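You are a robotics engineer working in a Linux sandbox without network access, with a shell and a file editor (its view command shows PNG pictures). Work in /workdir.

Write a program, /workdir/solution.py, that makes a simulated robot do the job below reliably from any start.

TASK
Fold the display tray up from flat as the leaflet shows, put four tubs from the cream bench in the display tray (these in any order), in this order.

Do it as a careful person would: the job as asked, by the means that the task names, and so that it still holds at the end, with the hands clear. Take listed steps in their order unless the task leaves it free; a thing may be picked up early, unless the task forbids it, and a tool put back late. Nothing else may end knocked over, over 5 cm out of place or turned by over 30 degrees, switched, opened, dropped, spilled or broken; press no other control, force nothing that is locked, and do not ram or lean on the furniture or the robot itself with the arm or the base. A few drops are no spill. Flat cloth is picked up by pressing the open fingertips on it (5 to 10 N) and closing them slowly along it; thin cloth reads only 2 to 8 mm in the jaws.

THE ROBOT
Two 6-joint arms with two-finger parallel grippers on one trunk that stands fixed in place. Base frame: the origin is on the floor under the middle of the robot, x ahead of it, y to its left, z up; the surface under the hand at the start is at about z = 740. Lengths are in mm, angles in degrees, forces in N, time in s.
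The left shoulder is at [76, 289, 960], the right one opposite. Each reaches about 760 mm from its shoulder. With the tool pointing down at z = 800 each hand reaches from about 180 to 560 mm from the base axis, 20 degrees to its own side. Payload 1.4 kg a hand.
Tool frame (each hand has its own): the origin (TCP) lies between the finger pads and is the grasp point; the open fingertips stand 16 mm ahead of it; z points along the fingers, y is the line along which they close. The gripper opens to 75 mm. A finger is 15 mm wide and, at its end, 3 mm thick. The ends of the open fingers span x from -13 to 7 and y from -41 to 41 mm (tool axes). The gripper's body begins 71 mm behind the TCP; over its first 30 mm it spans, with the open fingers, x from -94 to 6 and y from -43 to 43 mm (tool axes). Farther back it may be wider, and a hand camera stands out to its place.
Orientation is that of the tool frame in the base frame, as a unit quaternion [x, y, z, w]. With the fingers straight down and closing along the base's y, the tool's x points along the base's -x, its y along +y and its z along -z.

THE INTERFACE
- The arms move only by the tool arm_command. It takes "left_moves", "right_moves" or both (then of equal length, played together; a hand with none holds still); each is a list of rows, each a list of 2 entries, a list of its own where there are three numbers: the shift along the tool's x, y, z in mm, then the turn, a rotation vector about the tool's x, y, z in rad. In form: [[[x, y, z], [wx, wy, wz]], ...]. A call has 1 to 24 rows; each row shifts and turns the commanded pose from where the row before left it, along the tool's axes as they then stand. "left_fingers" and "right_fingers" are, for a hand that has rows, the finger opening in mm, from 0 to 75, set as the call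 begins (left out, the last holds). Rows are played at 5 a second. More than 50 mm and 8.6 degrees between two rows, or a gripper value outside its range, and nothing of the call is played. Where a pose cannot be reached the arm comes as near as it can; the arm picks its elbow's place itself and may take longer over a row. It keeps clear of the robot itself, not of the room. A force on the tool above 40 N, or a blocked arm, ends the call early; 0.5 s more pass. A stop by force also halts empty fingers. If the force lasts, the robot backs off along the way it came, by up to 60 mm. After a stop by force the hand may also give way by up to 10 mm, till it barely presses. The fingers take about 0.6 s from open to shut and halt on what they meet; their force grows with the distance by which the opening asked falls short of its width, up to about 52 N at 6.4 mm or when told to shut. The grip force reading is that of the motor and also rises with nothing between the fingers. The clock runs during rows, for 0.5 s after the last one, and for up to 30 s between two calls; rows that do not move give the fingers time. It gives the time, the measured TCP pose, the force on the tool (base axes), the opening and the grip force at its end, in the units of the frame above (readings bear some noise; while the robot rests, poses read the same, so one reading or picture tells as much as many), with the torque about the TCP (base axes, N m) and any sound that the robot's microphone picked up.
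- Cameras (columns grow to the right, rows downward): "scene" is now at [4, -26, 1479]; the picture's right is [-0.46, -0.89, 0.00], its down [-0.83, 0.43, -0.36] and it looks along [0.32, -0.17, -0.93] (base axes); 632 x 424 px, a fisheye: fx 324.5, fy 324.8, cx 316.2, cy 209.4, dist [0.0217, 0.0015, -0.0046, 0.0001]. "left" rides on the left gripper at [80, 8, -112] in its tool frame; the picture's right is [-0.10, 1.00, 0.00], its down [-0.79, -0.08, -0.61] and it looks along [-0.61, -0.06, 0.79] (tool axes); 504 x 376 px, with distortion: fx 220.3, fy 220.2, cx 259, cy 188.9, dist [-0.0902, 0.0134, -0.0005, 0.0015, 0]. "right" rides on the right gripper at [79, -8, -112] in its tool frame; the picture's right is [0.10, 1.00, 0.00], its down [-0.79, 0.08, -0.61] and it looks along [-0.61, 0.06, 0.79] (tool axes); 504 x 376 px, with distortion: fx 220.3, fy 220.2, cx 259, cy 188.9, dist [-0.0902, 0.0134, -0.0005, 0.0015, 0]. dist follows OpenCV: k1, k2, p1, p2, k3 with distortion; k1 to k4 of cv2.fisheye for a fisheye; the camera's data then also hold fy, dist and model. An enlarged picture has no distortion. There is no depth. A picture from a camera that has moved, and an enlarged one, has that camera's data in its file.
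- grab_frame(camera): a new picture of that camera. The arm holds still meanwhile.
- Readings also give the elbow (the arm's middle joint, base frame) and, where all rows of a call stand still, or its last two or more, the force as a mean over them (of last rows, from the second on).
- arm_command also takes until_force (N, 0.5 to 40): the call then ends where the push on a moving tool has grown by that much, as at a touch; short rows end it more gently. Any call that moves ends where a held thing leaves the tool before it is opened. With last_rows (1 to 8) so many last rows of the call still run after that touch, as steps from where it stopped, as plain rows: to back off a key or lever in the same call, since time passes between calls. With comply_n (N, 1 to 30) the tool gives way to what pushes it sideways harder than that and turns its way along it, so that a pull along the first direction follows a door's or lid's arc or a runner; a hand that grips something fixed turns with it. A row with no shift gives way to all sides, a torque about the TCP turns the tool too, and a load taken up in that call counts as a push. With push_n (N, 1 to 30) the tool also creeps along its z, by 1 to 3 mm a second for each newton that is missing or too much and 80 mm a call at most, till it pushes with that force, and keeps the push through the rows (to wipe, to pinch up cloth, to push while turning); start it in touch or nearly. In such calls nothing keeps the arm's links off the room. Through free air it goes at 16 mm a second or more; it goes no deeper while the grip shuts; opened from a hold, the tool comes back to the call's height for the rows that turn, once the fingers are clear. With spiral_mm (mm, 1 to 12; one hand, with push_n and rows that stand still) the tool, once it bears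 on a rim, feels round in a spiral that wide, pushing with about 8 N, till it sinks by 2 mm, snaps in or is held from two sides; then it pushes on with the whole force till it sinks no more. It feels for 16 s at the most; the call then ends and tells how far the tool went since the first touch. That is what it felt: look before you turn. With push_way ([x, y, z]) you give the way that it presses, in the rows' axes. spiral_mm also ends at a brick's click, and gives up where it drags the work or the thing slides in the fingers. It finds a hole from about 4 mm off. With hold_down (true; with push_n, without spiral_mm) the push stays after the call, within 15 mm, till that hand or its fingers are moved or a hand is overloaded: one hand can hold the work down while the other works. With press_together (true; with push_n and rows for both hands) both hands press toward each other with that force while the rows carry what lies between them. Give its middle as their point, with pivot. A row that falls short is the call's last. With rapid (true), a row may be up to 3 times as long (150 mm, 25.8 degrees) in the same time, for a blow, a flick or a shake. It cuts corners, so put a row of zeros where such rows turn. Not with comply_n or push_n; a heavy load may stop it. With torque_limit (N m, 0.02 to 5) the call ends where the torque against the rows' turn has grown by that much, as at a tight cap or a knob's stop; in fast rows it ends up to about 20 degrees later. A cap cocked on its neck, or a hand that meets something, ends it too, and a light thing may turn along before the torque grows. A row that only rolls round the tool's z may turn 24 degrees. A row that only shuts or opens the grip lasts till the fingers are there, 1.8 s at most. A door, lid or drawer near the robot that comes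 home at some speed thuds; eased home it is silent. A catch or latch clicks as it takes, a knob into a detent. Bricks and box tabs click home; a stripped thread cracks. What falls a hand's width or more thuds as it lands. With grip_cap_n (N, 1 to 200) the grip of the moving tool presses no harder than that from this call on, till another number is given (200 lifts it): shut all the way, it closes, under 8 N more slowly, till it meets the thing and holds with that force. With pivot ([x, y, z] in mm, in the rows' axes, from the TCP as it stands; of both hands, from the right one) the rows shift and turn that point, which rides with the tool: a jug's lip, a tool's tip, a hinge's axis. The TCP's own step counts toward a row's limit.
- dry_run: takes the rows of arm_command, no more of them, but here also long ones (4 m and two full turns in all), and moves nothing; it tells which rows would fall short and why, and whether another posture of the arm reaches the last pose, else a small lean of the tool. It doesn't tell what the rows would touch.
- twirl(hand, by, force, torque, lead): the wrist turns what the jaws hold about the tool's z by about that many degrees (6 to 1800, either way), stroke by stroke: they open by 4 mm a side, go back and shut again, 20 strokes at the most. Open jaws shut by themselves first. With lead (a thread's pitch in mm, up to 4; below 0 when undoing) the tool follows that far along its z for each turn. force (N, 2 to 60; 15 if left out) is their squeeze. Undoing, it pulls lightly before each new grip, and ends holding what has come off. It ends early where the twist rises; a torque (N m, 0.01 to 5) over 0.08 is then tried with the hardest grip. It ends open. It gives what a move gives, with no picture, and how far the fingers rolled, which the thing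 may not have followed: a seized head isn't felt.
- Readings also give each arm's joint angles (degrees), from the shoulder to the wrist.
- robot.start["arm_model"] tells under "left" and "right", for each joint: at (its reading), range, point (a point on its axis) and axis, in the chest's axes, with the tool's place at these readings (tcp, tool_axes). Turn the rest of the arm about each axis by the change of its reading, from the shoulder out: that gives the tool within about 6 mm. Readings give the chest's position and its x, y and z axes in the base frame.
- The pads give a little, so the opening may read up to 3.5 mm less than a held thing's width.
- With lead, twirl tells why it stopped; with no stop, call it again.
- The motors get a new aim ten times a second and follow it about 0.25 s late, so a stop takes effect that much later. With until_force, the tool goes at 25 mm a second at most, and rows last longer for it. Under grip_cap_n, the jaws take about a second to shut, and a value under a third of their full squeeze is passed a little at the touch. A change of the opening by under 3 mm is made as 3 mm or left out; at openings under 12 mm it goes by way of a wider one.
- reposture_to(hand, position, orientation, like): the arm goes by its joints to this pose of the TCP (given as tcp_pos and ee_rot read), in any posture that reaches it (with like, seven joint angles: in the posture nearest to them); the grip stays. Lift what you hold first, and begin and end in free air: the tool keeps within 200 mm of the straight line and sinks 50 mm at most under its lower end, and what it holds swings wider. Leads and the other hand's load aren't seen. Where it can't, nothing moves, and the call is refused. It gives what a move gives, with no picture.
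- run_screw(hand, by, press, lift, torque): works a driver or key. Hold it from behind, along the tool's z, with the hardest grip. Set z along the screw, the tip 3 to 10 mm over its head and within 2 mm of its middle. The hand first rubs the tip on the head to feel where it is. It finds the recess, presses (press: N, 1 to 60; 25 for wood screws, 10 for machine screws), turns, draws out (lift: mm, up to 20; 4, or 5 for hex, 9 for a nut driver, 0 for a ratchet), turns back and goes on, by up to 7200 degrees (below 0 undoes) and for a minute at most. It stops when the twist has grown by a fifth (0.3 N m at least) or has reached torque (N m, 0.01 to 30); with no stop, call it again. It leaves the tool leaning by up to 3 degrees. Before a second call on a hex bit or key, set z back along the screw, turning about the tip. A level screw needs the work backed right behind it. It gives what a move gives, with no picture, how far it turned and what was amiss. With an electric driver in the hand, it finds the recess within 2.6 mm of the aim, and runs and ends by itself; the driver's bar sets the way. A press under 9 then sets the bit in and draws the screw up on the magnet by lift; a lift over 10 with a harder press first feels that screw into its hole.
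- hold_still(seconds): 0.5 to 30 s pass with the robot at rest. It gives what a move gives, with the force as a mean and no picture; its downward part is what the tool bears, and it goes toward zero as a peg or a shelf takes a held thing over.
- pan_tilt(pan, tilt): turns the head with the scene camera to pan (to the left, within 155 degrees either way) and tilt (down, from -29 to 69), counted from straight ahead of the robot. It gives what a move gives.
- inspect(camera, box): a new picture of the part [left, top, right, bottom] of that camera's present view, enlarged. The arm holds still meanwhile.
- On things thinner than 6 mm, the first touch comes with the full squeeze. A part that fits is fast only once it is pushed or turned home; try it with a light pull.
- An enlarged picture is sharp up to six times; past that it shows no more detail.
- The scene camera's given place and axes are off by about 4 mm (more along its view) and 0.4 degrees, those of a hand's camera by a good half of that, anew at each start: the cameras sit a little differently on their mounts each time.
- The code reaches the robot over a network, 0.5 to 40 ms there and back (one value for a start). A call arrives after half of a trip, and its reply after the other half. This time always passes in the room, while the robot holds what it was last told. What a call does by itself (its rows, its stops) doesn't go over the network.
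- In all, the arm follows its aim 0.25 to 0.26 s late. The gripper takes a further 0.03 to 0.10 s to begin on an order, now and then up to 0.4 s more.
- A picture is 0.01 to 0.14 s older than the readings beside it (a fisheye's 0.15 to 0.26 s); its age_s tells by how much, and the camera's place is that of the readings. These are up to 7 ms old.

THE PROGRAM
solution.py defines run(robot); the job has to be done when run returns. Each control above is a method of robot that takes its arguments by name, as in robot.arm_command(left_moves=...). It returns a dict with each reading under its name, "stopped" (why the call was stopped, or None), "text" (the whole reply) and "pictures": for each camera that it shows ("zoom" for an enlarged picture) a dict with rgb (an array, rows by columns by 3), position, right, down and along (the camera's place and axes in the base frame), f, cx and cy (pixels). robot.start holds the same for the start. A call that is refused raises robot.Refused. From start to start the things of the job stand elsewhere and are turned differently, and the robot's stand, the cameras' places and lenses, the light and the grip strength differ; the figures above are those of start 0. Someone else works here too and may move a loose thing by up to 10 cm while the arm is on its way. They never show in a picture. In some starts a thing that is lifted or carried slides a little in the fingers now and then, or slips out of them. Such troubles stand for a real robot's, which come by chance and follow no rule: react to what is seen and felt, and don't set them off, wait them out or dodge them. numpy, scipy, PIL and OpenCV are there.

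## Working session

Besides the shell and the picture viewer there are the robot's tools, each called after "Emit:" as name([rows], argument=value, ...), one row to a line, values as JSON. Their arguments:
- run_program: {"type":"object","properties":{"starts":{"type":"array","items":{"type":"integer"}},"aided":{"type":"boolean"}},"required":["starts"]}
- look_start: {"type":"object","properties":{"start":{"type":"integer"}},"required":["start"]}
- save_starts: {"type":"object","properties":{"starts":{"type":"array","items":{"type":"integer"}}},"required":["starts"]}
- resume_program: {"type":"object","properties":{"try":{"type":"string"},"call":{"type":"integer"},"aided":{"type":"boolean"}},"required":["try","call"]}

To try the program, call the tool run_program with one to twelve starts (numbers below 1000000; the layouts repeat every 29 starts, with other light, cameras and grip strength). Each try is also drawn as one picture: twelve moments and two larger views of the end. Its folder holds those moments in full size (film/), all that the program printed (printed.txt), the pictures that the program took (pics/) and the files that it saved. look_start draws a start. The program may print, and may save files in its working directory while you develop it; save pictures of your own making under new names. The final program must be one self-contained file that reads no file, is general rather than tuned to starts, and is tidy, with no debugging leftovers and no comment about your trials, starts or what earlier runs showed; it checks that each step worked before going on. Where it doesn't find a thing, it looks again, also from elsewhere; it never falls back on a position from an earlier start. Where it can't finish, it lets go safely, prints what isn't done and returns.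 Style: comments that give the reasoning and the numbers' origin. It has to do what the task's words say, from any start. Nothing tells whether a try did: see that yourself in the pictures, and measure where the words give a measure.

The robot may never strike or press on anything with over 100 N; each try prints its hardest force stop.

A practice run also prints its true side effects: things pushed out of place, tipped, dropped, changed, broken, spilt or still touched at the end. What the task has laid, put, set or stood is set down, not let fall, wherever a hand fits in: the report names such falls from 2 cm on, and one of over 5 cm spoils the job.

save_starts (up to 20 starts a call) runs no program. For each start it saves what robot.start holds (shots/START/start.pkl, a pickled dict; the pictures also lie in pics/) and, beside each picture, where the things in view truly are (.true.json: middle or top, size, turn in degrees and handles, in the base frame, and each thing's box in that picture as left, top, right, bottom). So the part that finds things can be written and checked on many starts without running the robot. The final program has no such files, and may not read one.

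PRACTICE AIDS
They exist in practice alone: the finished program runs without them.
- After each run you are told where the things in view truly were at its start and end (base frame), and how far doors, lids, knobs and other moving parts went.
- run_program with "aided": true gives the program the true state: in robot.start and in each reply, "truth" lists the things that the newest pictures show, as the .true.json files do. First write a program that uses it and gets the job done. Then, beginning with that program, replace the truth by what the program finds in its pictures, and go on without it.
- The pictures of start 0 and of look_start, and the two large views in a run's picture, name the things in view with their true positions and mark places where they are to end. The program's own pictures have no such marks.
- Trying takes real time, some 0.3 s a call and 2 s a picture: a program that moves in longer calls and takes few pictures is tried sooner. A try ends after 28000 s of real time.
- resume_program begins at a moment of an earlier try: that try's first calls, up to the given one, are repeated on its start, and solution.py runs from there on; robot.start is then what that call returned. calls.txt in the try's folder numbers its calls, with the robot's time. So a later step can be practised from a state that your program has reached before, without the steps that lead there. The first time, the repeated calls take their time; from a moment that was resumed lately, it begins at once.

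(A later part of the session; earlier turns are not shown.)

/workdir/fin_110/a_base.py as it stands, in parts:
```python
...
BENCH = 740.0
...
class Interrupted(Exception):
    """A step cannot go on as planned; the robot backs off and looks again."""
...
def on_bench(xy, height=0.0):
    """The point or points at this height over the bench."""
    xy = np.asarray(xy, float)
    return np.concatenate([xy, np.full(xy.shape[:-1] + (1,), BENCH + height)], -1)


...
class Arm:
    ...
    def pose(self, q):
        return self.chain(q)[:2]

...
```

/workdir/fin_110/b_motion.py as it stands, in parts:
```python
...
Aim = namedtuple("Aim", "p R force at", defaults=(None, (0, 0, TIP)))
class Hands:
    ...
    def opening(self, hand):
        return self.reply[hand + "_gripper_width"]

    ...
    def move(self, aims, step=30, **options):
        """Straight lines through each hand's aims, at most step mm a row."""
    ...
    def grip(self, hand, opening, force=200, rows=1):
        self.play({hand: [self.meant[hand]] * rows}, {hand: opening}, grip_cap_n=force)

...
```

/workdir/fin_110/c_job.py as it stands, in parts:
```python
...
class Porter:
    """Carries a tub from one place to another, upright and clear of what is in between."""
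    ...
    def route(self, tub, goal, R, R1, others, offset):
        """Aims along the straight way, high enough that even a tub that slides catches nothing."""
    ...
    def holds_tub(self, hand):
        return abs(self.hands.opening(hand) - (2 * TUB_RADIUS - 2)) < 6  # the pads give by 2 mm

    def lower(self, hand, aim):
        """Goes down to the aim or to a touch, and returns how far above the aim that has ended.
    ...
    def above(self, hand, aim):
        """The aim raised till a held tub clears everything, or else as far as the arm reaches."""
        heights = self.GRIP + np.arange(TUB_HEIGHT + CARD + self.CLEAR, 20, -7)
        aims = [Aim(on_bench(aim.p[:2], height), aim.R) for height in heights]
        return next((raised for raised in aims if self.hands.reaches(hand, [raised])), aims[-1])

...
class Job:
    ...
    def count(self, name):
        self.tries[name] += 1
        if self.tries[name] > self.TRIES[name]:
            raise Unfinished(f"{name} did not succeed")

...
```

```bash
cd /workdir; sed -n 331,800p fin/c_job.py
```

```text
            heights[norm(places - self.belief.centre) < WALL_CREASE] = WALL + CARD + self.CLEAR
        for other in others:
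            # Over the tray only the tub passes the lids; on the bench the fingers do as well.
            heights[norm(places - other) < np.where(heights > WALL, 62, 84)] = TUB_HEIGHT + CARD + self.CLEAR
        heights = maximum_filter1d(heights, 3)
        turns = [rot_z(heading((R1 @ R.T)[:, 0]) * u) for u in shares]
        return [Aim(on_bench(place, height) + turn @ offset, turn @ R)
                for place, height, turn in zip(places, heights, turns)]

    def camera_clear(self, hand, route, others):
        """Whether the hand's camera, 35 mm in radius, misses the tubs and walls by 20 mm."""
        cameras = np.array([aim.p + aim.R @ MOUNT_PLACE[hand] for aim in route])[:, :2]
        if len(self.walls()) and norm(cameras - self.belief.centre).min() < 175:
            return False
        return all(norm(cameras - other).min() > 80 for other in others)

    def plan(self, hand, tub, goal, others):
        """The most upright grasp that reaches all the way.

        Past a lean of 40 degrees the camera comes down among the tubs, and past 55 to the bench."""
        distance = norm([tub, goal] - self.hands.arms[hand].turret)
        if distance.max() > 700:  # beyond any grasp
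            return None
        plans = []
        for lean in range(0, 56 if distance[0] > 600 else 41, 5):
            start = self.grasp_at(hand, tub, lean, others)
            end = start and self.grasp_at(hand, goal, lean, others)
            route = end and self.route(tub, goal, start[1], end[1], others, UP * self.GRIP)
            if route and self.hands.reaches(hand, route) and (
                    lean <= 40 or self.camera_clear(hand, route, others)):
                plans.append((lean + start[0] + end[0], start[1], end[1]))
                if start[0] + end[0] < 10:
                    break
        return min(plans, key=lambda plan: plan[0])[1:] if plans else None

    def carry(self, wishes):
        """Of the tubs and their goals, in the order wished, serves the first that a hand can.

        Where none can in one go, a tub is stood at a stop from which a new grasp gets it there.
        A carry that has gone wrong comes last, and is repeated as it was only for want of another."""
        if not wishes:
            raise Interrupted("no free place is seen for a tub")
        wishes = sorted(wishes, key=lambda wish: sum(len(self.failures_at(place)) for place in wish))
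        for tub, goal in wishes:
            if hand := self.hand_for(tub, tub, goal):
                return self.transfer(hand, tub, goal)
        # The tray is filled only once it is folded, so its floor is the last choice for a stop.
        first = wishes[0][0]
        for stop in sorted(self.stops(), key=lambda stop: (self.lookout.in_tray(stop), norm(stop - first))):
            for tub, goal in wishes[:12]:
                hand = self.hand_for(tub, tub, stop)
                if hand and self.hand_for(tub, stop, goal):
                    return self.transfer(hand, tub, stop)
        if not self.failed:
            raise Interrupted("no hand can carry a tub there")
        self.failed.clear()
        return self.carry(wishes)

    def hand_for(self, tub, start, goal):
        others = self.lookout.other_than(tub)
        if any(norm(goal - other) < 2 * TUB_RADIUS + 6 for other in others):
            return None
        nearest = sorted(HANDS, key=lambda hand: norm(start - self.hands.arms[hand].turret))
        return next((hand for hand in nearest if self.plan(hand, start, goal, others)), None)

    def stops(self):
        """The free places, on the bench or the flat card, that suit both hands best."""
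        places, tray = grid((400, 0), 360, 40), np.vstack(panel_bodies(self.belief.tray))
        free = self.lookout.free_on_bench(places, self.lookout.tubs)
        if len(self.walls()):
            free &= norm(places[:, None] - tray[:, :2]).min(1) > 90
        else:  # well on the card or well off it
            free &= [self.lookout.in_tray(place) or norm(place - tray[:, :2]).min() > 50 for place in places]
        reach = np.array([norm(places[free] - arm.turret) for arm in self.hands.arms.values()])
        return places[free][np.argsort(np.abs(reach - 420).max(0))[:30]]

    def transfer(self, hand, tub, goal):
        lookout, others = self.lookout, self.lookout.other_than(tub)
        lookout.expected = others
        tub, R, R1 = self.approach(hand, tub, goal, others)
        with self.attempt(hand, tub, R):
            self.seize(hand, Aim(on_bench(tub, self.GRIP), R))
        offset = self.hands.pose(hand)[0] - lookout.foot(tub)
        offset -= R[:, 1] * (offset @ R[:, 1])  # the fingers have centred the tub between them
        route = self.route(tub, goal, R, R1, others, offset)
        with self.or_back(hand, route, Aim(lookout.foot(tub) + offset, R)):
            with self.attempt(hand, tub, R), self.attempt(hand, goal, R1):
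                self.hands.move({hand: route}, step=30)
            if lookout.in_tray(goal) and lookout.tray_astray(lookout.picture("scene")):
                raise Interrupted("the tray has been moved")
            with self.attempt(hand, goal, R1):
                self.put_down(hand, Aim(lookout.foot(goal) + R1 @ R.T @ offset, R1))
        lookout.expected = others + [goal]

    def approach(self, hand, tub, goal, others):
        """Hovers over the tub and looks, and follows it if it has been moved meanwhile."""
        for _ in range(4):
            plan = self.plan(hand, tub, goal, others)
            if plan is None:
                break
            with self.attempt(hand, tub, plan[0]):
                self.hands.swing({hand: Aim(on_bench(tub, self.HOVER), plan[0])}, fingers={hand: 75})
            seen = [place for place in self.lookout.tubs_from(hand, tub)
                    if all(norm(place - other) > TUB_RADIUS for other in others)]
            if not seen:
                break
            expected, tub = tub, min(seen, key=lambda place: norm(place - tub))
            if norm(tub - expected) < 10:
                return (tub, *plan)
        raise Interrupted("the tub is not where it was")

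    def holds_tub(self, hand):
        return abs(self.hands.opening(hand) - (2 * TUB_RADIUS - 2)) < 6  # the pads give by 2 mm

    def lower(self, hand, aim):
        """Goes down to the aim or to a touch, and returns how far above the aim that has ended.

        Friction can feign a touch, so one that comes well short of the aim is tried again."""
        for _ in range(2):
            with suppress(Touched):
                self.hands.move({hand: aim}, step=15, until_force=self.TOUCH)
            short = self.hands.pose(hand)[0][2] - aim.p[2]
            if short < 6:
                break
        return short

    def seize(self, hand, aim):
        if self.lower(hand, aim) > 10:
            raise Interrupted("the fingers have met something on their way down")
        self.hands.grip(hand, 0, force=self.SQUEEZE, rows=3)
        if not self.holds_tub(hand):
            raise Interrupted("the fingers missed the tub")

    def put_down(self, hand, aim):
        """Lets go only with the tub pressed lightly on what it is to stand on."""
        hands = self.hands
        # A tub that has slid in the fingers lands a little early, but one on a wall 48 mm early.
        if self.lower(hand, Aim(aim.p, aim.R, -4 * UP, (0, 0, 0))) > self.SLIDE:
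            raise Interrupted("the tub has met something on its way down")
        if not self.holds_tub(hand):
            raise Interrupted("the tub has slipped out")
        hands.grip(hand, 60, rows=2)
        hands.move({hand: Aim(on_bench(aim.p[:2], self.HOVER), aim.R)}, step=20)

    def above(self, hand, aim):
        """The aim raised till a held tub clears everything, or else as far as the arm reaches."""
        heights = self.GRIP + np.arange(TUB_HEIGHT + CARD + self.CLEAR, 20, -7)
        aims = [Aim(on_bench(aim.p[:2], height), aim.R) for height in heights]
        return next((raised for raised in aims if self.hands.reaches(hand, [raised])), aims[-1])

    @contextmanager
    def or_back(self, hand, route, origin):
        """If a carry goes wrong with the tub still held, takes it back along its route."""
        try:
            yield
        except Interrupted:
            if self.holds_tub(hand):
                here = Aim(*self.hands.pose(hand))
                reached = np.argmin([norm(aim.p[:2] - here.p[:2]) for aim in route])
                way = [self.above(hand, aim) for aim in [here, *route[reached::-1]]]
                self.hands.move({hand: way}, step=20)
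                self.put_down(hand, origin)
            raise


# A way to take a fallen tub, and the lean at which the hand then has it upright or else level.
Grasp = namedtuple("Grasp", "cost hand yaw lean p opening last_lean upright")


class Righter:
    """Picks up a tub that has fallen over, and stands it on the bench.

    The fingers close across it while they slant along it, and slanting them the other way then
    rights it. Where the arm or the room does not allow that, the tub is first laid down in the
    open, with its lid toward the robot, and righted in the next step."""

    def __init__(self, hands, lookout, porter):
        self.hands, self.lookout, self.porter = hands, lookout, porter
        self.others, self.card = [], None

    def right_tub(self, place):
        hands, porter, lookout = self.hands, self.porter, self.lookout
        tub, self.others = lookout.examine(place)
        if tub is None:
            return
        card = np.vstack(panel_bodies(lookout.belief.tray))
        self.card = card[card[:, 2] > BENCH + 8]
        plans = ((grasp, self.way_out(tub, grasp)) for grasp in self.grasps(tub))
        grasp, way = next((plan for plan in plans if plan[1]), (None, None))
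        if grasp is None:
            raise Interrupted("no hand can take the fallen tub")
        hand, origin = grasp.hand, Aim(grasp.p, leaning(grasp.yaw, grasp.lean))
        with porter.attempt(hand, tub.middle[:2], origin.R):
            hands.swing({hand: porter.above(hand, origin)}, fingers={hand: grasp.opening})
            porter.seize(hand, origin)
            with porter.or_back(hand, way[:-1], origin):
                hands.move({hand: way[:-1]}, step=25)
                porter.put_down(hand, way[-1])

    def gaps(self, points):
        """How far each point is from what it could meet on its way straight down to there."""
        xy, height = points[:, :2], points[:, 2] - BENCH - CARD
        gaps = [height, self.lookout.bench.to_leaflet(xy) + 20]
        gaps += [np.maximum(norm(xy - tub) - TUB_RADIUS, height - TUB_HEIGHT) for tub in self.others]
        if len(self.card):  # its edges are sampled every 5 mm
            beside, over = cdist(xy, self.card[:, :2]), points[:, 2:] - self.card[:, 2]
            gaps.append(np.maximum(beside, over).min(1) - 2.5)
        return np.min(gaps, axis=0)

    def room_for(self, hand, aim, opening):
        """The least gap round the fingers, which slant and thicken, the body and the camera."""
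        fingers = [(x, side * (opening / 2 + 3 + 0.1 * up), TIP - up) for side in (-1, 1)
                   for up in range(0, 80, 12) for x in np.linspace(7, -13 - 0.4 * up, 5)]
        body = product((6, -44, -94), (-43, 0, 43), (-71, -101))
        camera = product((55, 108), (-28, 28), (-88, -136))
        gap = self.gaps(aim.p + np.array([*fingers, *body, *camera]) @ aim.R.T).min()
        return gap - self.porter.nearness_to_stand(hand, aim.p, aim.R)

    def grasps(self, tub):
        """Those that the arms reach and that pinch nothing else, the most promising first."""
        grasps, failed = [], self.porter.failures_at(tub.middle[:2])
        for hand, turn, lean in product(HANDS, range(0, 360, 20), range(-40, 46, 5)):
            out = tub.middle[:2] - self.hands.arms[hand].turret
            yaw = heading(out) + wrap(heading(tub.axis) + turn - heading(out), 360)
            R = leaning(yaw, lean)
            if abs(R[:, 1] @ tub.axis) > 0.12:
                continue
            tilt = np.degrees(np.arctan2(tub.axis @ rot_z(yaw)[:, 0], tub.axis[2]))
            # Beyond these leans the gripper's body or its camera comes down to the bench.
            upright = -51 < lean + tilt < 56
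            last_lean = lean + tilt - (0 if upright else 90 * np.sign(tilt))
            cost = 0.2 * abs(lean) + 0.2 * abs(last_lean) + 50 * (not upright)
            cost += 40 * sum(by == hand and degrees_between(R, other) < 25 for by, other in failed)
            options = []
            for shift in (10, 0, 20, -12, 27):  # toward the lid; 10 mm is where a carry holds it
                # Just over the axis of a lying tub, the fingertips keep off the bench.
                aim = Aim(tub.middle + shift * tub.axis + 5 * norm(tub.axis[:2]) * UP, R)
                if self.hands.reaches(hand, [aim]):
                    for opening in (75, 62):
                        cramped = max(6 - self.room_for(hand, aim, opening), 0)
                        extra = 8 * cramped + 0.3 * abs(shift - 10) + 0.5 * (75 - opening)
                        options.append(Grasp(cost + extra, hand, yaw, lean, aim.p, opening,
                                             last_lean, upright))
            grasps += sorted(options, key=lambda grasp: grasp.cost)[:1]
        return sorted((grasp for grasp in grasps if grasp.cost < 250), key=lambda grasp: grasp.cost)

    def places_for(self, hand, tub):
        """Free places off the tray, near by and at the reach where the wrist turns most freely."""
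        places = grid((400, 0), 520, 40)
        tray = np.vstack(panel_bodies(self.lookout.belief.tray))[:, :2]
        places = places[self.lookout.free_on_bench(places, self.others) & (cdist(places, tray).min(1) > 90)]
        reach = norm(places - self.hands.arms[hand].turret)
        cost = norm(places - tub.middle[:2]) + 4 * np.maximum(np.abs(reach - 360) - 40, 0)
        return places[np.argsort(cost)[:10]]

    def way_out(self, tub, grasp):
        """Aims that lift and turn the tub and, last of them, set it down; or None."""
        hand, turret = grasp.hand, self.hands.arms[grasp.hand].turret
        R = leaning(grasp.yaw, grasp.lean)
        held, lid = R.T @ (tub.middle - grasp.p), R.T @ tub.axis
        rest = TUB_HEIGHT / 2 if grasp.upright else TUB_RADIUS
        # Laid down, its lid has to face the turret within 25 degrees, or far more so than now.
        needed = min(tub.axis[:2] @ unit(turret - tub.middle[:2]) + 0.8, 0.9)
        for place in self.places_for(hand, tub):
            out = unit(place - turret)
            next_grasp = Aim(on_bench(place, rest + 5), leaning(heading(out), 40))
            if not grasp.upright and self.room_for(hand, next_grasp, 75) < 6:
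                continue
            for yaw in sorted(heading(out) + np.arange(-120, 121, 15), key=lambda yaw: abs(yaw - grasp.yaw)):
                R1 = leaning(yaw, grasp.last_lean)
                end = Aim(on_bench(place, rest) - R1 @ held, R1)
                if ((grasp.upright or -(R1 @ lid)[:2] @ out > needed)
                        and self.hands.reaches(hand, [end, Aim(on_bench(end.p[:2], Porter.HOVER), R1)])
                        and self.room_for(hand, end, 60) > 6):
                    way = self.crossing(grasp, held, end.p, yaw)
                    if way:
                        return way + [end]
        return None

    def crossing(self, grasp, held, goal, yaw):
        """The lowest level way on which the hand and the tub (47 mm each way) turn freely."""
        hand = grasp.hand
        count = 2 + int(max(norm(goal - grasp.p) / 30, abs(yaw - grasp.yaw) / 12, 7))
        stages = np.linspace([*grasp.p[:2], grasp.yaw, grasp.lean], [*goal[:2], yaw, grasp.last_lean], count)
        for height in np.arange(max(grasp.p[2] - BENCH + 50, 100), 215, 20):
            way = [Aim(on_bench(stage[:2], height), leaning(*stage[2:])) for stage in stages]
            if not self.hands.reaches(hand, way):
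                return None
            if (self.gaps(np.array([aim.p + aim.R @ held for aim in way])).min() > 47 + 12
                    and all(self.room_for(hand, aim, 50) > 12 for aim in way)):
                return way
        return None


# ---------------------------------------------------------------- working the card

class Folder:
    """Slides, turns and folds the tray. Places are (U, V, Z) in the frame of a Side."""

    def __init__(self, hands, lookout, belief):
        self.hands, self.lookout, self.belief = hands, lookout, belief
        self.begun = set()   # long walls and ends that have been worked on
        self.folded = set()  # long walls and ears that were seen to stay up
        self.seated = set()  # ends that have been pressed home
        self.clicks, self.tucks = Counter(), Counter()

    @property
    def firm(self):
        """The parts that should be up. For an end both tabs were heard to go home, or else it
        has been tucked twice: with its tabs out, it would not stay shut."""
        ends = {("outer", end) for end in (-1, 1) if self.clicks[end] >= 2 or self.tucks[end] >= 2}
        return ends | (self.folded & self.begun)

    def stands(self, *part):
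        return part in self.firm and self.belief.hinge(*part) > 65

    def drag(self, site, turn):
        """Slides the flat blank with both hands pressing on it; it pivots under a single one."""
        hands, centre, press = self.hands, self.belief.centre, 10
        if abs(turn) > 2:
            # The fingertips roll and bend by 19 mm before the blank follows, and then it does
            # by four fifths. It also drifts toward the robot as it turns.
            lever = np.interp(abs(wrap(self.belief.yaw + turn / 2, 180)), (15, 50), (110, 170))
            turn = np.clip(1.25 * turn + np.degrees(19 / lever) * np.sign(turn), -48, 48)
        shift = site + [0.25 * abs(turn), 0] - centre

        def spot(hand, arm, share):
            return on_bench(centre + shift * share) + rot_z(turn * share) @ arm * SIDE[hand]

        def aim(hand, arm, share, height, force=None):
            # A hand that leans forward reaches farther: a degree for each 5 mm past 420.
            far = max(norm(spot(hand, arm, u)[:2] - hands.arms[hand].turret) for u in (0, 1))
            R = rot_x(-5 * SIDE[hand]) @ rot_y(-max(0, far - 420) / 5) @ DOWN
            return Aim(spot(hand, arm, share) + UP * height - R[:, 2] * TIP, R, force)

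        def usable(arm):
            spots = np.array([spot(hand, arm, u)[:2] for hand in HANDS for u in (0, 1)])
            return self.lookout.bench.to_edge(spots).min() > 20 and all(
                hands.reaches(hand, [aim(hand, arm, u, height) for u in (0, 1) for height in (0, 90)])
                for hand in HANDS)

        # Spots 20 mm inside the outline; the pair that lies most nearly left and right is best.
        rim = [(168, 0), (168, 30), (166, 60), (140, 102), (110, 106), (65, 110), (30, 110), (0, 110)]
        arms = [rot_z(self.belief.yaw) @ [x * sx, y * sy, 0] for x, y in rim
                for sx in (-1, 1) for sy in (-1, 1)]
        arms.sort(key=lambda arm: abs(wrap(heading(arm) + turn / 2 - 90, 360)))
        arm = next(filter(usable, arms[:10]), None)
        if arm is None:
            raise Interrupted("the hands cannot both press on the blank")
        hands.swing({hand: aim(hand, arm, 0, 90) for hand in HANDS}, fingers=dict.fromkeys(HANDS, 0))
        hands.move({hand: aim(hand, arm, 0, 12) for hand in HANDS})
        hands.move({hand: aim(hand, arm, 0, 4, -press * UP) for hand in HANDS}, step=6)

        def tip(hand):
            p, R = hands.pose(hand)
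            return p + R[:, 2] * TIP

        def force(hand, share):
            # The card slides on the bench with a friction coefficient of about 0.55.
            return press * (0.55 * unit(spot(hand, arm, share + 0.01) - spot(hand, arm, share)) - UP)

        for hand in HANDS:
            self.belief.feel_height(hand, tip(hand)[2] - BENCH, CARD)
        level = {hand: tip(hand)[2] - BENCH for hand in HANDS}
        shares = np.linspace(0, 1, int(max(abs(turn) / 4, norm(shift) / 10, 3)) + 1)
        for part in np.array_split(shares, len(shares) // 3):
            hands.move({hand: [aim(hand, arm, u, level[hand], force(hand, u)) for u in part]
                        for hand in HANDS}, step=38)
            # A hand that is held back digs in, so it gives way by the arm's 0.7 mm per N.
            for hand in HANDS:
                level[hand] += 0.7 * max(hands.reply[hand + "_ft_force"][2] - 2 * press, 0)
        self.belief.set_pose(site, self.belief.yaw + 0.7 * turn, 12)
        # Easing off where the hands have got to, not where they were sent, leaves the blank put.
        hands.move({hand: [Aim(hands.pose(hand)[0] + UP * rise, aim(hand, arm, 1, 0).R) for rise in (0, 10)]
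                    for hand in HANDS}, step=12)
        hands.move({hand: aim(hand, arm, 1, 90) for hand in HANDS})

    def swivel(self, site, turn):
        """Takes an upright long wall between the fingers and slides the tray to a new pose."""
        hands, belief = self.hands, self.belief

        def path(p, R, turn, count):
            centre = on_bench(belief.centre)
            return [Aim(centre + (on_bench(site) - centre) * u + rot_z(turn * u) @ (p - centre),
                        rot_z(turn * u) @ R) for u in np.linspace(0, 1, count)]

        def grasp(side, lean, back, along):
            return side.aim((WALL_CREASE + 5, along, 25), lean, back)

        def drawn_back(aim, distance):
            return Aim(aim.p - aim.R[:, 2] * distance, aim.R)

        def feasible(choice):
            hand, side, turn, *tilt = choice
            aims = path(*grasp(side, *tilt)[:2], turn, 16)
            # The arm is at its straightest as it lets go, where a small error costs much reach.
            return (hands.reaches(hand, aims + [drawn_back(aims[0], 90)], 4)
                    and hands.reaches(hand, [drawn_back(aims[-1], 55)], 12))

        # A quarter turn may go either way. Tilting the hand along the wall adds to its reach.
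        turns = [turn, turn - 180 * np.sign(turn)] if abs(turn) > 60 else [turn]
        tilts = [(10, 20, -40), (8, 25, -45), (5, 30, -48), (2, 35, -50), (0, 42, -50)]
        choices = [(hand, Side(belief, (0, sy, 0), SIDE[hand] * flip), way, *tilt)
                   for flip in (1, -1) for tilt in tilts for hand in HANDS for way in turns
                   for sy in (-1, 1) if ("wall", sy) in self.folded]
        choice = next(filter(feasible, choices), None)
        if choice is None:
            raise Interrupted("no hand can turn the tray from there")
        hand, side, turn, *tilt = choice
        hands.swing({hand: drawn_back(grasp(side, *tilt), 90)}, fingers={hand: 44})
        self.lookout.confirm_tray(hand)
        hands.move({hand: [drawn_back(grasp(side, *tilt), 30), grasp(side, *tilt)]}, step=15)
        hands.grip(hand, 0, force=20)
        if not 1 < hands.opening(hand) < 6:
            raise Interrupted("the fingers missed the wall")
        p, R = hands.pose(hand)
        aims = path(p + UP * 1.5, R, turn, int(max(abs(turn) / 4.5, norm(site - belief.centre) / 10)) + 3)
        try:
            hands.move({hand: aims})
        finally:
            p1, R1 = hands.pose(hand)
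            belief.set_pose((p1 + R1 @ R.T @ (on_bench(belief.centre) - p))[:2],
                            belief.yaw + heading((R1 @ R.T)[:, 0]), 6)
        hands.grip(hand, 44)
        hands.move({hand: hands.drawn_in(hand, drawn_back(aims[-1], 55))}, step=15)

    # The other hand pins the base with its shut fingertips, leaning 25 degrees away so that
    # the wrists stay apart.

    @staticmethod
    def pinning(side, press=21, outward=0):
        return side.aim((-10, 0, CARD + 1), -25, force=(outward, 0, -press))

    def pin(self, hand, side):
        hands, holder = self.hands, OTHER[hand]
        hands.swing({holder: side.aim((-10, 0, 95), -25)}, fingers={holder: 0})
        self.lookout.confirm_tray(holder)
        hands.move({holder: side.aim((-10, 0, 12), -25)})
        hands.move({holder: [self.pinning(side, 2), self.pinning(side)]}, step=6)
        height = side.place_of(hands.pose(holder))[2]
        if height > 12 or hands.reply[holder + "_ft_force"][2] < 14:
            raise Interrupted("the holding hand does not press on the base")
        self.belief.feel_height(holder, height, CARD - 3.3)  # the slanting fingers bend by 3.3 mm
        hands.swing({hand: side.aim((150, 0, 110), 5)}, fingers={hand: 60})
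        self.lookout.confirm_tray(hand)

    def unpin(self, hand, side):
        self.hands.move({OTHER[hand]: side.aim((-10, 0, 8), -25)}, step=8)
        self.hands.move({OTHER[hand]: [side.aim((u, 0, 100), -25) for u in (-50, -95)]})

    def lift_edge(self, hand, side, name, crease, length, gap, press, pull, stride):
        """Nothing gets under flat card: a fingertip presses on its edge and lifts it by friction.

        The panel springs back to a third or so of that, which leaves a gap for the next stroke."""
        hands, edge = self.hands, crease + length

        def finger(place, force=None):
            return side.aim(place, 5, force=force, offset=30)

        for attempt in range(4):
            if length * np.sin(np.radians(self.belief.hinge(*name))) > gap:
                return
            if attempt == 3:
                raise Interrupted("the edge of the card does not come up")
            press = max(press, 6 + 2 * attempt)  # more grips better, but curls a flap that has creases
            hands.move({hand: [finger((edge + 5, 0, 70)), finger((edge + 5, 0, 12))]}, fingers={hand: 60})
            hands.move({hand: finger((edge + 3, 0, 1), (0, 0, -5))}, step=5)
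            level = side.place_of(hands.pose(hand), 30)[2]
            hands.move({hand: finger((edge - 1.5, 0, level), (-max(press, 10), 0, -7)),
                        OTHER[hand]: self.pinning(side, outward=press / 2)}, step=5)
```

```bash
cd /workdir; sed -n 801,1234p fin/c_job.py
```

```text
            # The finger bends unseen by 0.6 mm per N, so the arc is laid from where it reads.
            touch = np.clip(side.place_of(hands.pose(hand), 30)[0], edge - 11, edge + 2)
            pivot = np.array([touch - length, 0, level])
            # The tip creeps across the 3 mm edge as long as it is loaded, so it goes briskly, by
            # stride degrees a row: the harder it presses, the less, lest it jolt the holding hand.
            arc = [finger(pivot + length * toward(a),
                          np.interp(a, (0, 14), (-4, pull)) * toward(a + 90) - press * toward(a))
                   for a in range(0, 57, stride)]
            hands.move({hand: arc}, step=36)
            hands.move({hand: finger(pivot + (length + 18) * toward(46)),
                        OTHER[hand]: self.pinning(side)}, step=12)
            hands.move({hand: side.aim((edge, 0, length + 30), 15)})
            self.belief.set_hinge(name, 15, spread=12)
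            self.lookout.refit_tray(hand)

    def fold_side(self, hand):
        side = Side.facing(self.belief, hand)
        wall = ("wall", side.outward[1])
        ears = {way: ("ear", side.outward[1], way * side.along[0]) for way in (1, -1)}
        if not self.stands(*wall):
            self.folded -= {wall, *ears.values()}
        self.begun.add(wall)
        self.pin(hand, side)
        for _ in range(3):
            if wall not in self.folded:
                # The scooping fingertips pass the edge 7 mm up, and are 6 mm thick together.
                self.lift_edge(hand, side, wall, WALL_CREASE, WALL, gap=14, press=13, pull=6, stride=7)
                self.over_fold(hand, side)
                for ear in ears.values():
                    self.belief.set_hinge(ear, -37, spread=8)
                self.check(wall, hand, expected=84, least=76)
        if wall not in self.folded:
            raise Interrupted("the long wall does not stay up")
        # The ears fold lightly, and a jolt on top of the full pressure would pass the 40 N limit.
        self.hands.move({OTHER[hand]: self.pinning(side, 14)}, step=6)
        for way, ear in 3 * list(ears.items()):
            if ear not in self.folded:
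                self.fold_ear(hand, side, way)
                self.stand_wall(hand, side)
                self.check(ear, hand, expected=85, least=72)
        self.unpin(hand, side)

    def check(self, name, hand, expected, least):
        self.belief.set_hinge(name, expected)
        angle = self.lookout.angle_of(name, hand, 30, 112)
        if angle is not None and angle > least:
            self.folded.add(name)

    def over_fold(self, hand, side):
        """A crease rests at 0.6 times (its peak less 15 degrees): 161 leave the wall upright."""
        hands, pivot, peak = self.hands, np.array([WALL_CREASE, 0, CARD / 2]), 161

        def at(angle, force):
            # The slanting fingers first scoop up the edge; from 80 degrees their tips push the face.
            scoop = WALL * toward(angle) - 15 * toward(60) + 6 * toward(-30)
            push = 37 * toward(angle) + 4 * toward(angle - 90)
            share = np.clip((angle - 55) / 25, 0, 1)
            return side.aim(pivot + scoop + (push - scoop) * share, 30, force=force * toward(angle + 90))

        hands.shut(hand)
        hands.move({hand: [side.aim((145, 0, 75), 30), side.aim((138, 0, 10), 30)]})
        # The crease takes 5.5 N here. From 144 degrees the ears meet the end flaps and have to
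        # bend back, which takes up to 22 N.
        hands.move({hand: [at(25, 0), *(at(a, 5.5) for a in range(30, 141, 10)), at(148, 12), at(157, 22)]},
                   step=8)
        angle = 157
        for _ in range(4):
            u, _, z = side.place_of(hands.pose(hand)) - pivot
            missing = peak - np.degrees(np.arctan2(z, u)) % 360
            if missing < 1.2:
                break
            angle += min(0.7 * missing, 4)
            hands.move({hand: at(angle, 22 + 1.1 * (angle - 157))}, step=4)
        hands.move({hand: [*(at(a, 0) for a in range(150, 79, -10)), side.aim((125, 0, 90), 30)]}, step=12)

    def fold_ear(self, hand, side, way):
        """Sweeps the far (1) or near (-1) ear from bent back to 150 degrees; it rests near 85.

        Fingers that overhang the ear meet its top edge, 33 mm above their tips and so ahead of
        them, and press it down. So they overhang as little as they can, and rise as they sweep,
        which draws the ear up by friction, clear of the creases in the end flap."""
        def on_arc(angle, rise, force, back, lead):
            def by_angle(*values):
                return np.interp(angle, (0, 90, 150), values)

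            c, _, s = toward(angle)
            radius, lead = by_angle(52, 52, 47), lead * np.interp(angle, (-80, -10), (0, 1))
            place = (by_angle(90, 85, 78) - radius * s, way * (EAR_CREASE + radius * c + lead),
                     np.interp(angle, (0, 60, 120), (10, 21, 16)) + rise)
            push = force * np.array([-c, -way * s, 0])
            return side.aim(place, by_angle(20, 12, 8), back - side.stretch, push)

        def at(angle, rise=0, force=0):
            if way < 0:  # leaning back by 20 degrees stands the fingers' slanting side upright
                back, lead = (np.interp(angle, (20, 70), values) for values in ((0, 20), (28, 13)))
                return on_arc(angle, rise, force, back, lead)
            # Leaning back gives reach; past 44 degrees the hand's camera would meet the bench.
            for back in range(3, 45):
                aim = on_arc(angle, rise, force, back, 3 + 33 * np.tan(np.radians(back)))
                if self.hands.nimble(hand, aim):
                    break
            return aim

        self.hands.move({hand: [at(-80, 80), at(-80)]}, fingers={hand: 0})
        self.hands.move({hand: [at(angle, force=1.5) for angle in range(-70, 151, 10)]}, step=12)
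        self.hands.move({hand: [at(130), at(120, 35), at(120, 80)]}, step=15)

    def stand_wall(self, hand, side):
        """Folding an ear drags its wall outward; a push to just past upright undoes that."""
        self.hands.move({hand: [side.aim((125, 0, 95), 25), side.aim((115, 0, 30), 25)]})
        self.hands.move({hand: side.aim((86, 0, 30), 25, force=(-4, 0, 0))}, step=8)
        self.hands.move({hand: [side.aim((112, 0, 32), 25), side.aim((135, 0, 100), 25)]}, step=20)
        self.belief.set_hinge(("wall", side.outward[1]), 84, spread=2)

    def fold_end(self, hand):
        side = Side.facing(self.belief, hand)
        end, heard = side.outward[0], self.hands.clicks
        self.begun.add(("outer", end))
        self.seated.discard(end)
        try:
            if not self.stands("outer", end):
                self.close_end(hand, side, end)
            self.press_home(hand, side)
            self.seated.add(end)
        finally:
            self.clicks[end] += self.hands.clicks - heard

    def close_end(self, hand, side, end):
        """Goes on from however far the end has been seen to be folded."""
        self.pin(hand, side)
        if self.belief.hinge("outer", end) > 80:
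            self.hands.move({hand: [side.aim((84.5, 0, height), 0) for height in (100, 17)]},
                            step=15, fingers={hand: 36})
        else:
            if self.belief.hinge("top", end) < 25:
                self.lift_edge(hand, side, ("outer", end), END_CREASE, FLAP,
                               gap=9, press=6, pull=2.5, stride=14)
                self.raise_end(hand, side)
                self.bend_end(hand, side)
            else:
                self.raise_bent_end(hand, side)
            self.roll_over(hand, side)
        self.tuck(hand, side)
        self.tucks[end] += 1
        for part in ("outer", "top", "inner"):
            self.belief.set_hinge((part, end), 90, spread=1)
        self.unpin(hand, side)

    def raise_end(self, hand, side):
        """Scoops up the whole end flap, as a long wall, till it stands against the ears."""
        pivot = np.array([END_CREASE, 0, CARD / 2])

        def at(angle, force):
            scoop = FLAP * toward(angle) - 12 * toward(65) + 6 * toward(-25)
            push = 78 * toward(angle) + 4 * toward(angle - 90)
            share = np.clip((angle - 55) / 25, 0, 1)
            return side.aim(pivot + scoop + (push - scoop) * share, np.interp(angle, (50, 90), (25, 50)),
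                            force=force * toward(angle + 90))

        self.hands.shut(hand)
        self.hands.move({hand: [side.aim((212, 0, 100), 25), side.aim((208, 0, 20), 25)]})
        self.hands.move({hand: [side.aim((202, 0, 6.5), 25), at(10, 0)]}, step=8)
        self.hands.move({hand: [at(angle, 2.5) for angle in np.linspace(15, 90, 12)]}, step=12)

    # An end is rolled with the fingers 40 mm apart and leaning outward by 50 degrees. The upper
    # one then lies on the inner wall, and the lower one keeps the outer wall from swinging out.

    def bend_end(self, hand, side):
        """The fingers part while the upper one keeps its spot on the flap and bends it inward."""
        fold = np.array([86, 0, WALL + CARD])
        arc = [side.aim(fold + 28 * toward(a) + 4 * toward(a - 90), 50, force=8 * toward(a + 90), offset=-20)
               for a in range(95, 146, 10)]
        self.hands.move({hand: arc}, step=38, fingers={hand: 40})
        # That has pushed the ears in by 20 degrees, and the flap would trap them there. So it is
        # drawn outward on its way down, which lets them spring back under the top strip.
        for angle, lean in ((74, 25), (78, 5)):
            self.insist(hand, side, self.propping(side, angle, lean, 40, push=-2), hold=21)

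    @staticmethod
    def propping(side, angle, lean, opening, push=5):
        """The lower finger against the outer wall, when that stands at this angle."""
        place = [END_CREASE, 0, CARD / 2] + 38 * toward(angle) + 2 * toward(angle - 90)
        return side.aim(place, lean, force=push * toward(angle + 90), offset=opening / 2)

    def raise_bent_end(self, hand, side):
        """An end that has sprung back half rolled would only crumple under a push from above.

        So the wide open fingers straddle it, and the lower one stands the outer wall up."""
        outer = self.belief.hinge("outer", side.outward[0])
        beside = [END_CREASE, 0, CARD / 2] + WALL * toward(outer) + 10 * toward(-50)
        self.hands.move({hand: [side.aim(beside + up * toward(40), 50, offset=37.5) for up in (70, -8)]},
                        step=20, fingers={hand: 75})
        self.hands.move({hand: [self.propping(side, a, 50, 75) for a in np.linspace(outer, 89, 6)]}, step=6)
        for opening in (63, 51, 40):
            self.insist(hand, side, self.propping(side, 88, 50, opening), hold=21, fingers={hand: opening})

    def roll_over(self, hand, side):
        """The hand rights itself about the lower fingertip, then sweeps the inner wall down.

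        The fingers grip the card so well that a pinch at a wide angle would lock and pull
        the top strip open. So they close only as fast as the inner wall comes round."""
        self.insist(hand, side, self.propping(side, 86, 0, 40, push=3.5), hold=21)
        # The holder eases off, lest the two hands work against each other through the tray.
        for opening, place, force in ((34, (61, 0, 25), (3, 0, -3)), (26, (68, 0, 17), (4, 0, -3))):
            self.insist(hand, side, side.aim(place, 0, force=force, offset=-opening / 2),
                        step=6, fingers={hand: opening})
            if side.place_of(self.hands.pose(hand))[2] > place[2] + 10:
                raise Interrupted("the inner wall has jammed on the ears")

    def insist(self, hand, side, aims, hold=12, **options):
        """Card that brushes both fingers counts as held, and its leaving them stops both hands."""
        for _ in range(3):
            with suppress(Slipped):
                return self.hands.move({hand: aims, OTHER[hand]: self.pinning(side, hold)}, **options)
        raise Interrupted("the end wall keeps slipping from the fingers")

    def tuck(self, hand, side):
        """Pinches the two walls together, then strokes down till the tabs click into their slots."""
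        hands, heard = self.hands, self.hands.clicks
        for squeeze in (19, 24, 19, 28):
            # Outer wall, ear and inner wall make 9.5 mm, and the grip grows by 8 N for each mm
            # that the opening falls short of that. 40 N drag the tabs over the base to their slots.
            self.insist(hand, side, [side.aim((84.5, 0, 17), 0)] * 5, fingers={hand: 4.3})
            if not 6 < hands.opening(hand) < 12:
                raise Interrupted("the end wall did not close over the ears")
            # The gripper locks itself, so it has to let go before it can hold more lightly.
            u, _, z = side.place_of(hands.pose(hand))
            with suppress(Slipped):
                hands.grip(hand, 13, rows=3)
            hands.grip(hand, 0, force=squeeze, rows=3)
            # Under a push of about the grip, the outer finger slides down its wall, and the
            # inner one takes its wall along.
            for down in (squeeze - 6, squeeze):
                if hands.opening(hand) < 9.9 and hands.clicks < heard + 2:
                    hands.move({hand: [side.aim((u, 0, z - 3), 0, force=(0, 0, -down))] * 2}, step=5)
            hands.move({hand: side.aim(side.place_of(hands.pose(hand)), 0)}, step=5)
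            with suppress(Slipped):
                hands.grip(hand, 26)
            if hands.clicks >= heard + 2:
                break
            self.insist(hand, side, side.aim((84.5, 0, 17), 0), step=8)
        self.insist(hand, side, side.aim((84, 0, 100), 0), step=15)

    def press_home(self, hand, side):
        """The tabs click a millimetre short of home, where the fold still slopes outward.

        Turned across it, the flat fingertips (15 mm) span the fold (10 mm). It gives from 12 N
        on and is level at 18 N, when the outer wall takes the rest."""
        def over_fold(height, press=0):
            return side.aim((83, 0, height), 0, force=(0, 0, -press), twist=90)

        hands = self.hands
        hands.shut(hand)
        hands.swing({hand: over_fold(110)})
        hands.move({hand: over_fold(59)}, step=12)
        hands.move({hand: [over_fold(WALL + 4, press) for press in (2, 6, 10, 14, 18, 18)]}, step=4)
        if side.place_of(hands.pose(hand))[2] < WALL - 5:  # with nothing under them they sink by 10 mm
            raise Interrupted("the fingertips missed the fold")
        hands.move({hand: [over_fold(62), over_fold(110)]}, step=15)


# ---------------------------------------------------------------- the job

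class Job:
    """Chooses each next step from what was last seen."""

    # Tries allowed for each kind of step: some four times as many as it needs.
    TRIES = {"survey": 5, "calibrate": 4, "stand_aside": 16, "drag": 14, "fold_side": 10,
             "swivel": 6, "fold_end": 10, "stand_in_tray": 16, "right_tub": 12}
    # At the near ears the hand's camera is 232 mm nearer than the tray's middle, and the robot's
    # stand keeps it 188 mm off.
    NEAREST = 420

    def __init__(self, robot):
        chest = np.array(robot.start["chest position"], float)
        arms = {hand: Arm(robot.start["arm_model"][hand], chest) for hand in HANDS}
        self.belief = belief = Belief(arms)
        self.hands = hands = Hands(robot, arms, belief)
        self.lookout = lookout = Lookout(robot, hands, belief)
        self.porter, self.folder = Porter(hands, lookout, belief), Folder(hands, lookout, belief)
        self.righter = Righter(hands, lookout, self.porter)
        self.site, self.tries = None, Counter()

    def work(self):
        while True:
            name = "survey"
            try:
                self.lookout.survey(self.folder.begun, self.folder.firm)
                step, *details = self.next_step()
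                if step is None:
                    return
                name = step.__name__
                self.count(name)
                step(*details)
            except Interrupted as reason:
                print(f"{name} was interrupted: {reason}")
                self.back_off()
                if name == "survey":
                    self.count(name)

    def count(self, name):
        self.tries[name] += 1
        if self.tries[name] > self.TRIES[name]:
            raise Unfinished(f"{name} did not succeed")

    def end_locked(self, end):
        return self.folder.stands("outer", end) and end in self.folder.seated

    def tray_complete(self):
        return self.end_locked(-1) and self.end_locked(1)

    def side_folded(self, sy):
        return self.folder.stands("wall", sy) and {("ear", sy, -1), ("ear", sy, 1)} <= self.folder.folded

    def next_step(self):
        belief, lookout, folder = self.belief, self.lookout, self.folder
        if self.site is None:
            return (self.calibrate,)
        # A tub that cannot be righted does not keep the rest from being done.
        if lookout.suspect is not None and self.tries["right_tub"] < self.TRIES["right_tub"]:
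            return self.righter.right_tub, lookout.suspect
        if self.tray_complete():
            if len(lookout.filled) == 4:
                return (None,)
            return (self.stand_in_tray,)
        for tub in sorted(lookout.tubs, key=lambda tub: norm(tub - belief.centre)):
            if self.room_at(tub[None])[0] < 0:
                return self.stand_aside, tub
        # The long walls face left and right at a yaw of 0, and the ends at 90 degrees.
        sides_done = self.side_folded(-1) and self.side_folded(1)
        turn = wrap((90 if sides_done else 0) - belief.yaw, 180)
        slack = 1.7 if folder.folded else 1  # once begun, the tray is not shifted for a trifle
        too_near = not sides_done and belief.centre[0] < self.NEAREST
        if too_near or norm(belief.centre - self.site) > 18 * slack or abs(turn) > 7 * slack:
            return folder.swivel if folder.folded else folder.drag, self.site, turn
        for hand in HANDS:
            sx, sy, _ = Side.facing(belief, hand).outward
            if not sides_done and not self.side_folded(sy):
                return folder.fold_side, hand
            if sides_done and not self.end_locked(sx):
                return folder.fold_end, hand

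    def calibrate(self):
        self.lookout.calibrate()
        self.site = self.choose_site()

    def choose_site(self):
        """Within the patch where both hands reach all their poses, the place with most room."""
        bench = self.lookout.bench
        places = grid((440, 0), 75, 5)
        places = places[(places[:, 0] >= self.NEAREST + 10) & (places[:, 0] < 475)]
        # The base (88 mm) and the fingers at the flaps' ends (205 mm) need the bench under them.
        room = np.min([bench.to_edge(places) - 88, bench.to_leaflet(places) - 205,
                       *(bench.to_edge(places + [0, y]) - 10 for y in (-205, 205))], axis=0)
        return places[np.argmax(np.minimum(room, 35) - 0.3 * norm(places - (440, 0)))]

    def room_at(self, places):
        """How far tubs would be from what the turning blank and the folding hands sweep.

        The blank reaches 205 mm from its middle and a hand at its ends 270; to these come a
        tub's radius and some 40 mm for the scatter of the slides."""
        beside = (np.abs(places - self.site) - [150, 335]).max(1)
        return np.minimum(distance_to_segment(places, self.belief.centre, self.site) - 275, beside)

    def stand_aside(self, tub):
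        places = grid((400, 0), 520, 10)
        places = places[self.lookout.free_on_bench(places, self.lookout.other_than(tub))
                        & (self.room_at(places) > 15)]
        # Near by, and where a hand reaches it upright (280 to 430 mm from its turret) if possible.
        reach = np.min([norm(places - arm.turret) for arm in self.hands.arms.values()], axis=0)
        cost = norm(places - tub) + 2 * np.maximum(np.abs(reach - 355) - 75, 0)
        goals = []
        for place in places[np.argsort(cost)]:
            if min(norm(place - arm.turret) for arm in self.hands.arms.values()) < 600 and all(
                    norm(place - goal) > 35 for goal in goals):
                goals.append(place)
        self.porter.carry([(tub, goal) for goal in goals[:40]])

    def stand_in_tray(self):
        """Of all orders, takes the one that lifts fewest tubs over others and fills far slots first."""
        lookout = self.lookout
        if not lookout.tubs:
            raise Interrupted("no other tub is seen standing on the bench")
        tubs = sorted(lookout.tubs, key=lambda place: norm(place - self.belief.centre))[:4]
        slots = lookout.free

        def cost(moves):
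            total, waiting, placed = 0, dict(enumerate(tubs)), list(lookout.filled)
            for i, k in moves:
                tub, slot = waiting.pop(i), slots[k]
                others = [*waiting.values(), *placed]
                passed = sum(distance_to_segment(other, tub, slot) < 64 for other in others)
                nearer = sum(other[0] < slot[0] - lookout.SLOT for other in placed)
                total += norm(slot - tub) + 300 * passed + 60 * nearer
                placed.append(slot)
            return total

        orders = [list(zip(*order)) for order in
                  product(permutations(range(len(tubs))), permutations(range(len(slots))))]
        firsts = dict.fromkeys(move for moves in sorted(orders, key=cost) for move in moves[:1])
        self.porter.carry([(tubs[i], slots[k]) for i, k in firsts])

    def back_off(self):
        """Lets go of whatever the fingers pinch and draws both hands up out of the work."""
        hands = self.hands
        for hand in sorted(HANDS, key=lambda hand: -hands.opening(hand)):
            for _ in range(3):
                try:
                    if 1 < hands.opening(hand) < 58:
                        hands.grip(hand, 60, rows=2)
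                    p, R = hands.pose(hand)
                    if p[2] < BENCH + 130:
                        p = p - 20 * R[:, 2]
                        hands.move({hand: [hands.drawn_in(hand, Aim(place, R))
                                           for place in (p, on_bench(p[:2], 135))]}, step=15)
                    break
                except Interrupted:
                    continue

    def report(self):
        """What is still to do."""
        left = [f"long wall {i} and its ears" for i, sy in ((1, -1), (2, 1)) if not self.side_folded(sy)]
        left += [f"end wall {i}" for i, end in ((1, -1), (2, 1)) if not self.end_locked(end)]
        return ", ".join(left + [f"{4 - len(self.lookout.filled)} of the tubs"])


def run(robot):
    job = Job(robot)
    try:
        job.work()
        print("Done: the tray is folded and locked, and the four tubs stand in it.")
    except (Unfinished, robot.Refused) as reason:
        job.back_off()
        print(f"Stopped, because {reason}. Not done: {job.report()}.")
```

```bash
cd /workdir; cat ed.py; cat dev/drop1.py; python3 - <<'E'
p='fin/c_job.py';s=open(p).read()
a='''    def above(self, hand, aim):
        """The aim raised till'''
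b='''    def let_go(self, hand):
        """Opens the fingers; a tub that they still hold is first lowered till it rests."""
        hands = self.hands
        if self.holds_tub(hand) and hands.reply[hand + "_grip_force"] > self.SQUEEZE / 2:
            p, R = hands.pose(hand)
            with suppress(Interrupted):
                self.lower(hand, Aim(on_bench(p[:2], min(p[2] - BENCH, self.GRIP)), R))
        hands.grip(hand, 60, rows=2)

'''
assert s.count(a)==1;s=s.replace(a,b+a)
a='''                    if 1 < hands.opening(hand) < 58:
                        hands.grip(hand, 60, rows=2)
'''
assert s.count(a)==1
s=s.replace(a,'''                    if 1 < hands.opening(hand) < 58:
                        self.porter.let_go(hand)
''')
open(p,'w').write(s)
E
cat > dev/midair.py <<'E'

# the first carry is cut off in mid-air, and so is the way back
_cut=[0]
@contextmanager
def _or_back(self,hand,route,origin,_old=Porter.or_back):
    if not _cut[0]:
        _cut[0]=1
        self.hands.move({hand:[self.above(hand,a) for a in route[:max(2,len(route)//2)]]},step=30)
        raise Interrupted('deliberate cut in mid-air')
    with _old(self,hand,route,origin):yield
Porter.or_back=_or_back
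E
python3 mk.py exp=midair stop=drag
```

```text
def sub(f,*pairs):
    p=f'fin/{f}.py' if '/' not in f else f;s=open(p).read()
    for a,b in zip(pairs[::2],pairs[1::2]):
        assert s.count(a)==1,(s.count(a),a);s=s.replace(a,b)
    open(p,'w').write(s)
def span(f,a,b,new):
    p=f'fin/{f}.py';s=open(p).read();assert s.count(a)==1,(s.count(a),a);i=s.index(a);j=s.index(b,i);open(p,'w').write(s[:i]+new+s[j:])

# test only: lose a tub on purpose during a carry
import os as _os
DROPS=[0];_rng=np.random.default_rng(int(_time.time()*1000)%2**31)
def _move(self,aims,*a,_old=Hands.move,**k):
    f=_sys._getframe(1)
    if f.f_code.co_name=='transfer' and DROPS[0]<NDROP and (WHEN=='any' or JOB.lookout.in_tray(f.f_locals['goal'])):
        DROPS[0]+=1;(hand,route),=aims.items();n=max(1,min(len(route),int(round(_rng.uniform(*SHARE)*len(route)))))
        _old(self,{hand:route[:n]},*a,**k);last=route[n-1]
        for _ in range(50):
            ax=rot_z(_rng.uniform(0,360))[:,0];p=last.p+np.r_[_rng.normal(0,JIT,2),0];p[2]=max(p[2],BENCH+120)
            aim=Aim(p,rot(ax*np.radians(_rng.uniform(*TILT)))@last.R)
            if self.reaches(hand,[aim]) and (aim.R@MOUNT_PLACE[hand])[2]>40:break
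        else:aim=last
        _old(self,{hand:aim});self.grip(hand,75,rows=3);self.robot.hold_still(seconds=1.5);log('DROP',hand,aim.p)
        self.grip(hand,0,rows=3);raise Slipped('test drop')
    return _old(self,aims,*a,**k)
_move.__code__=_move.__code__.replace(co_name='move')
Hands.move=_move
NDROP=1;WHEN='any';SHARE=(.2,1);JIT=5;TILT=(30,45)
```

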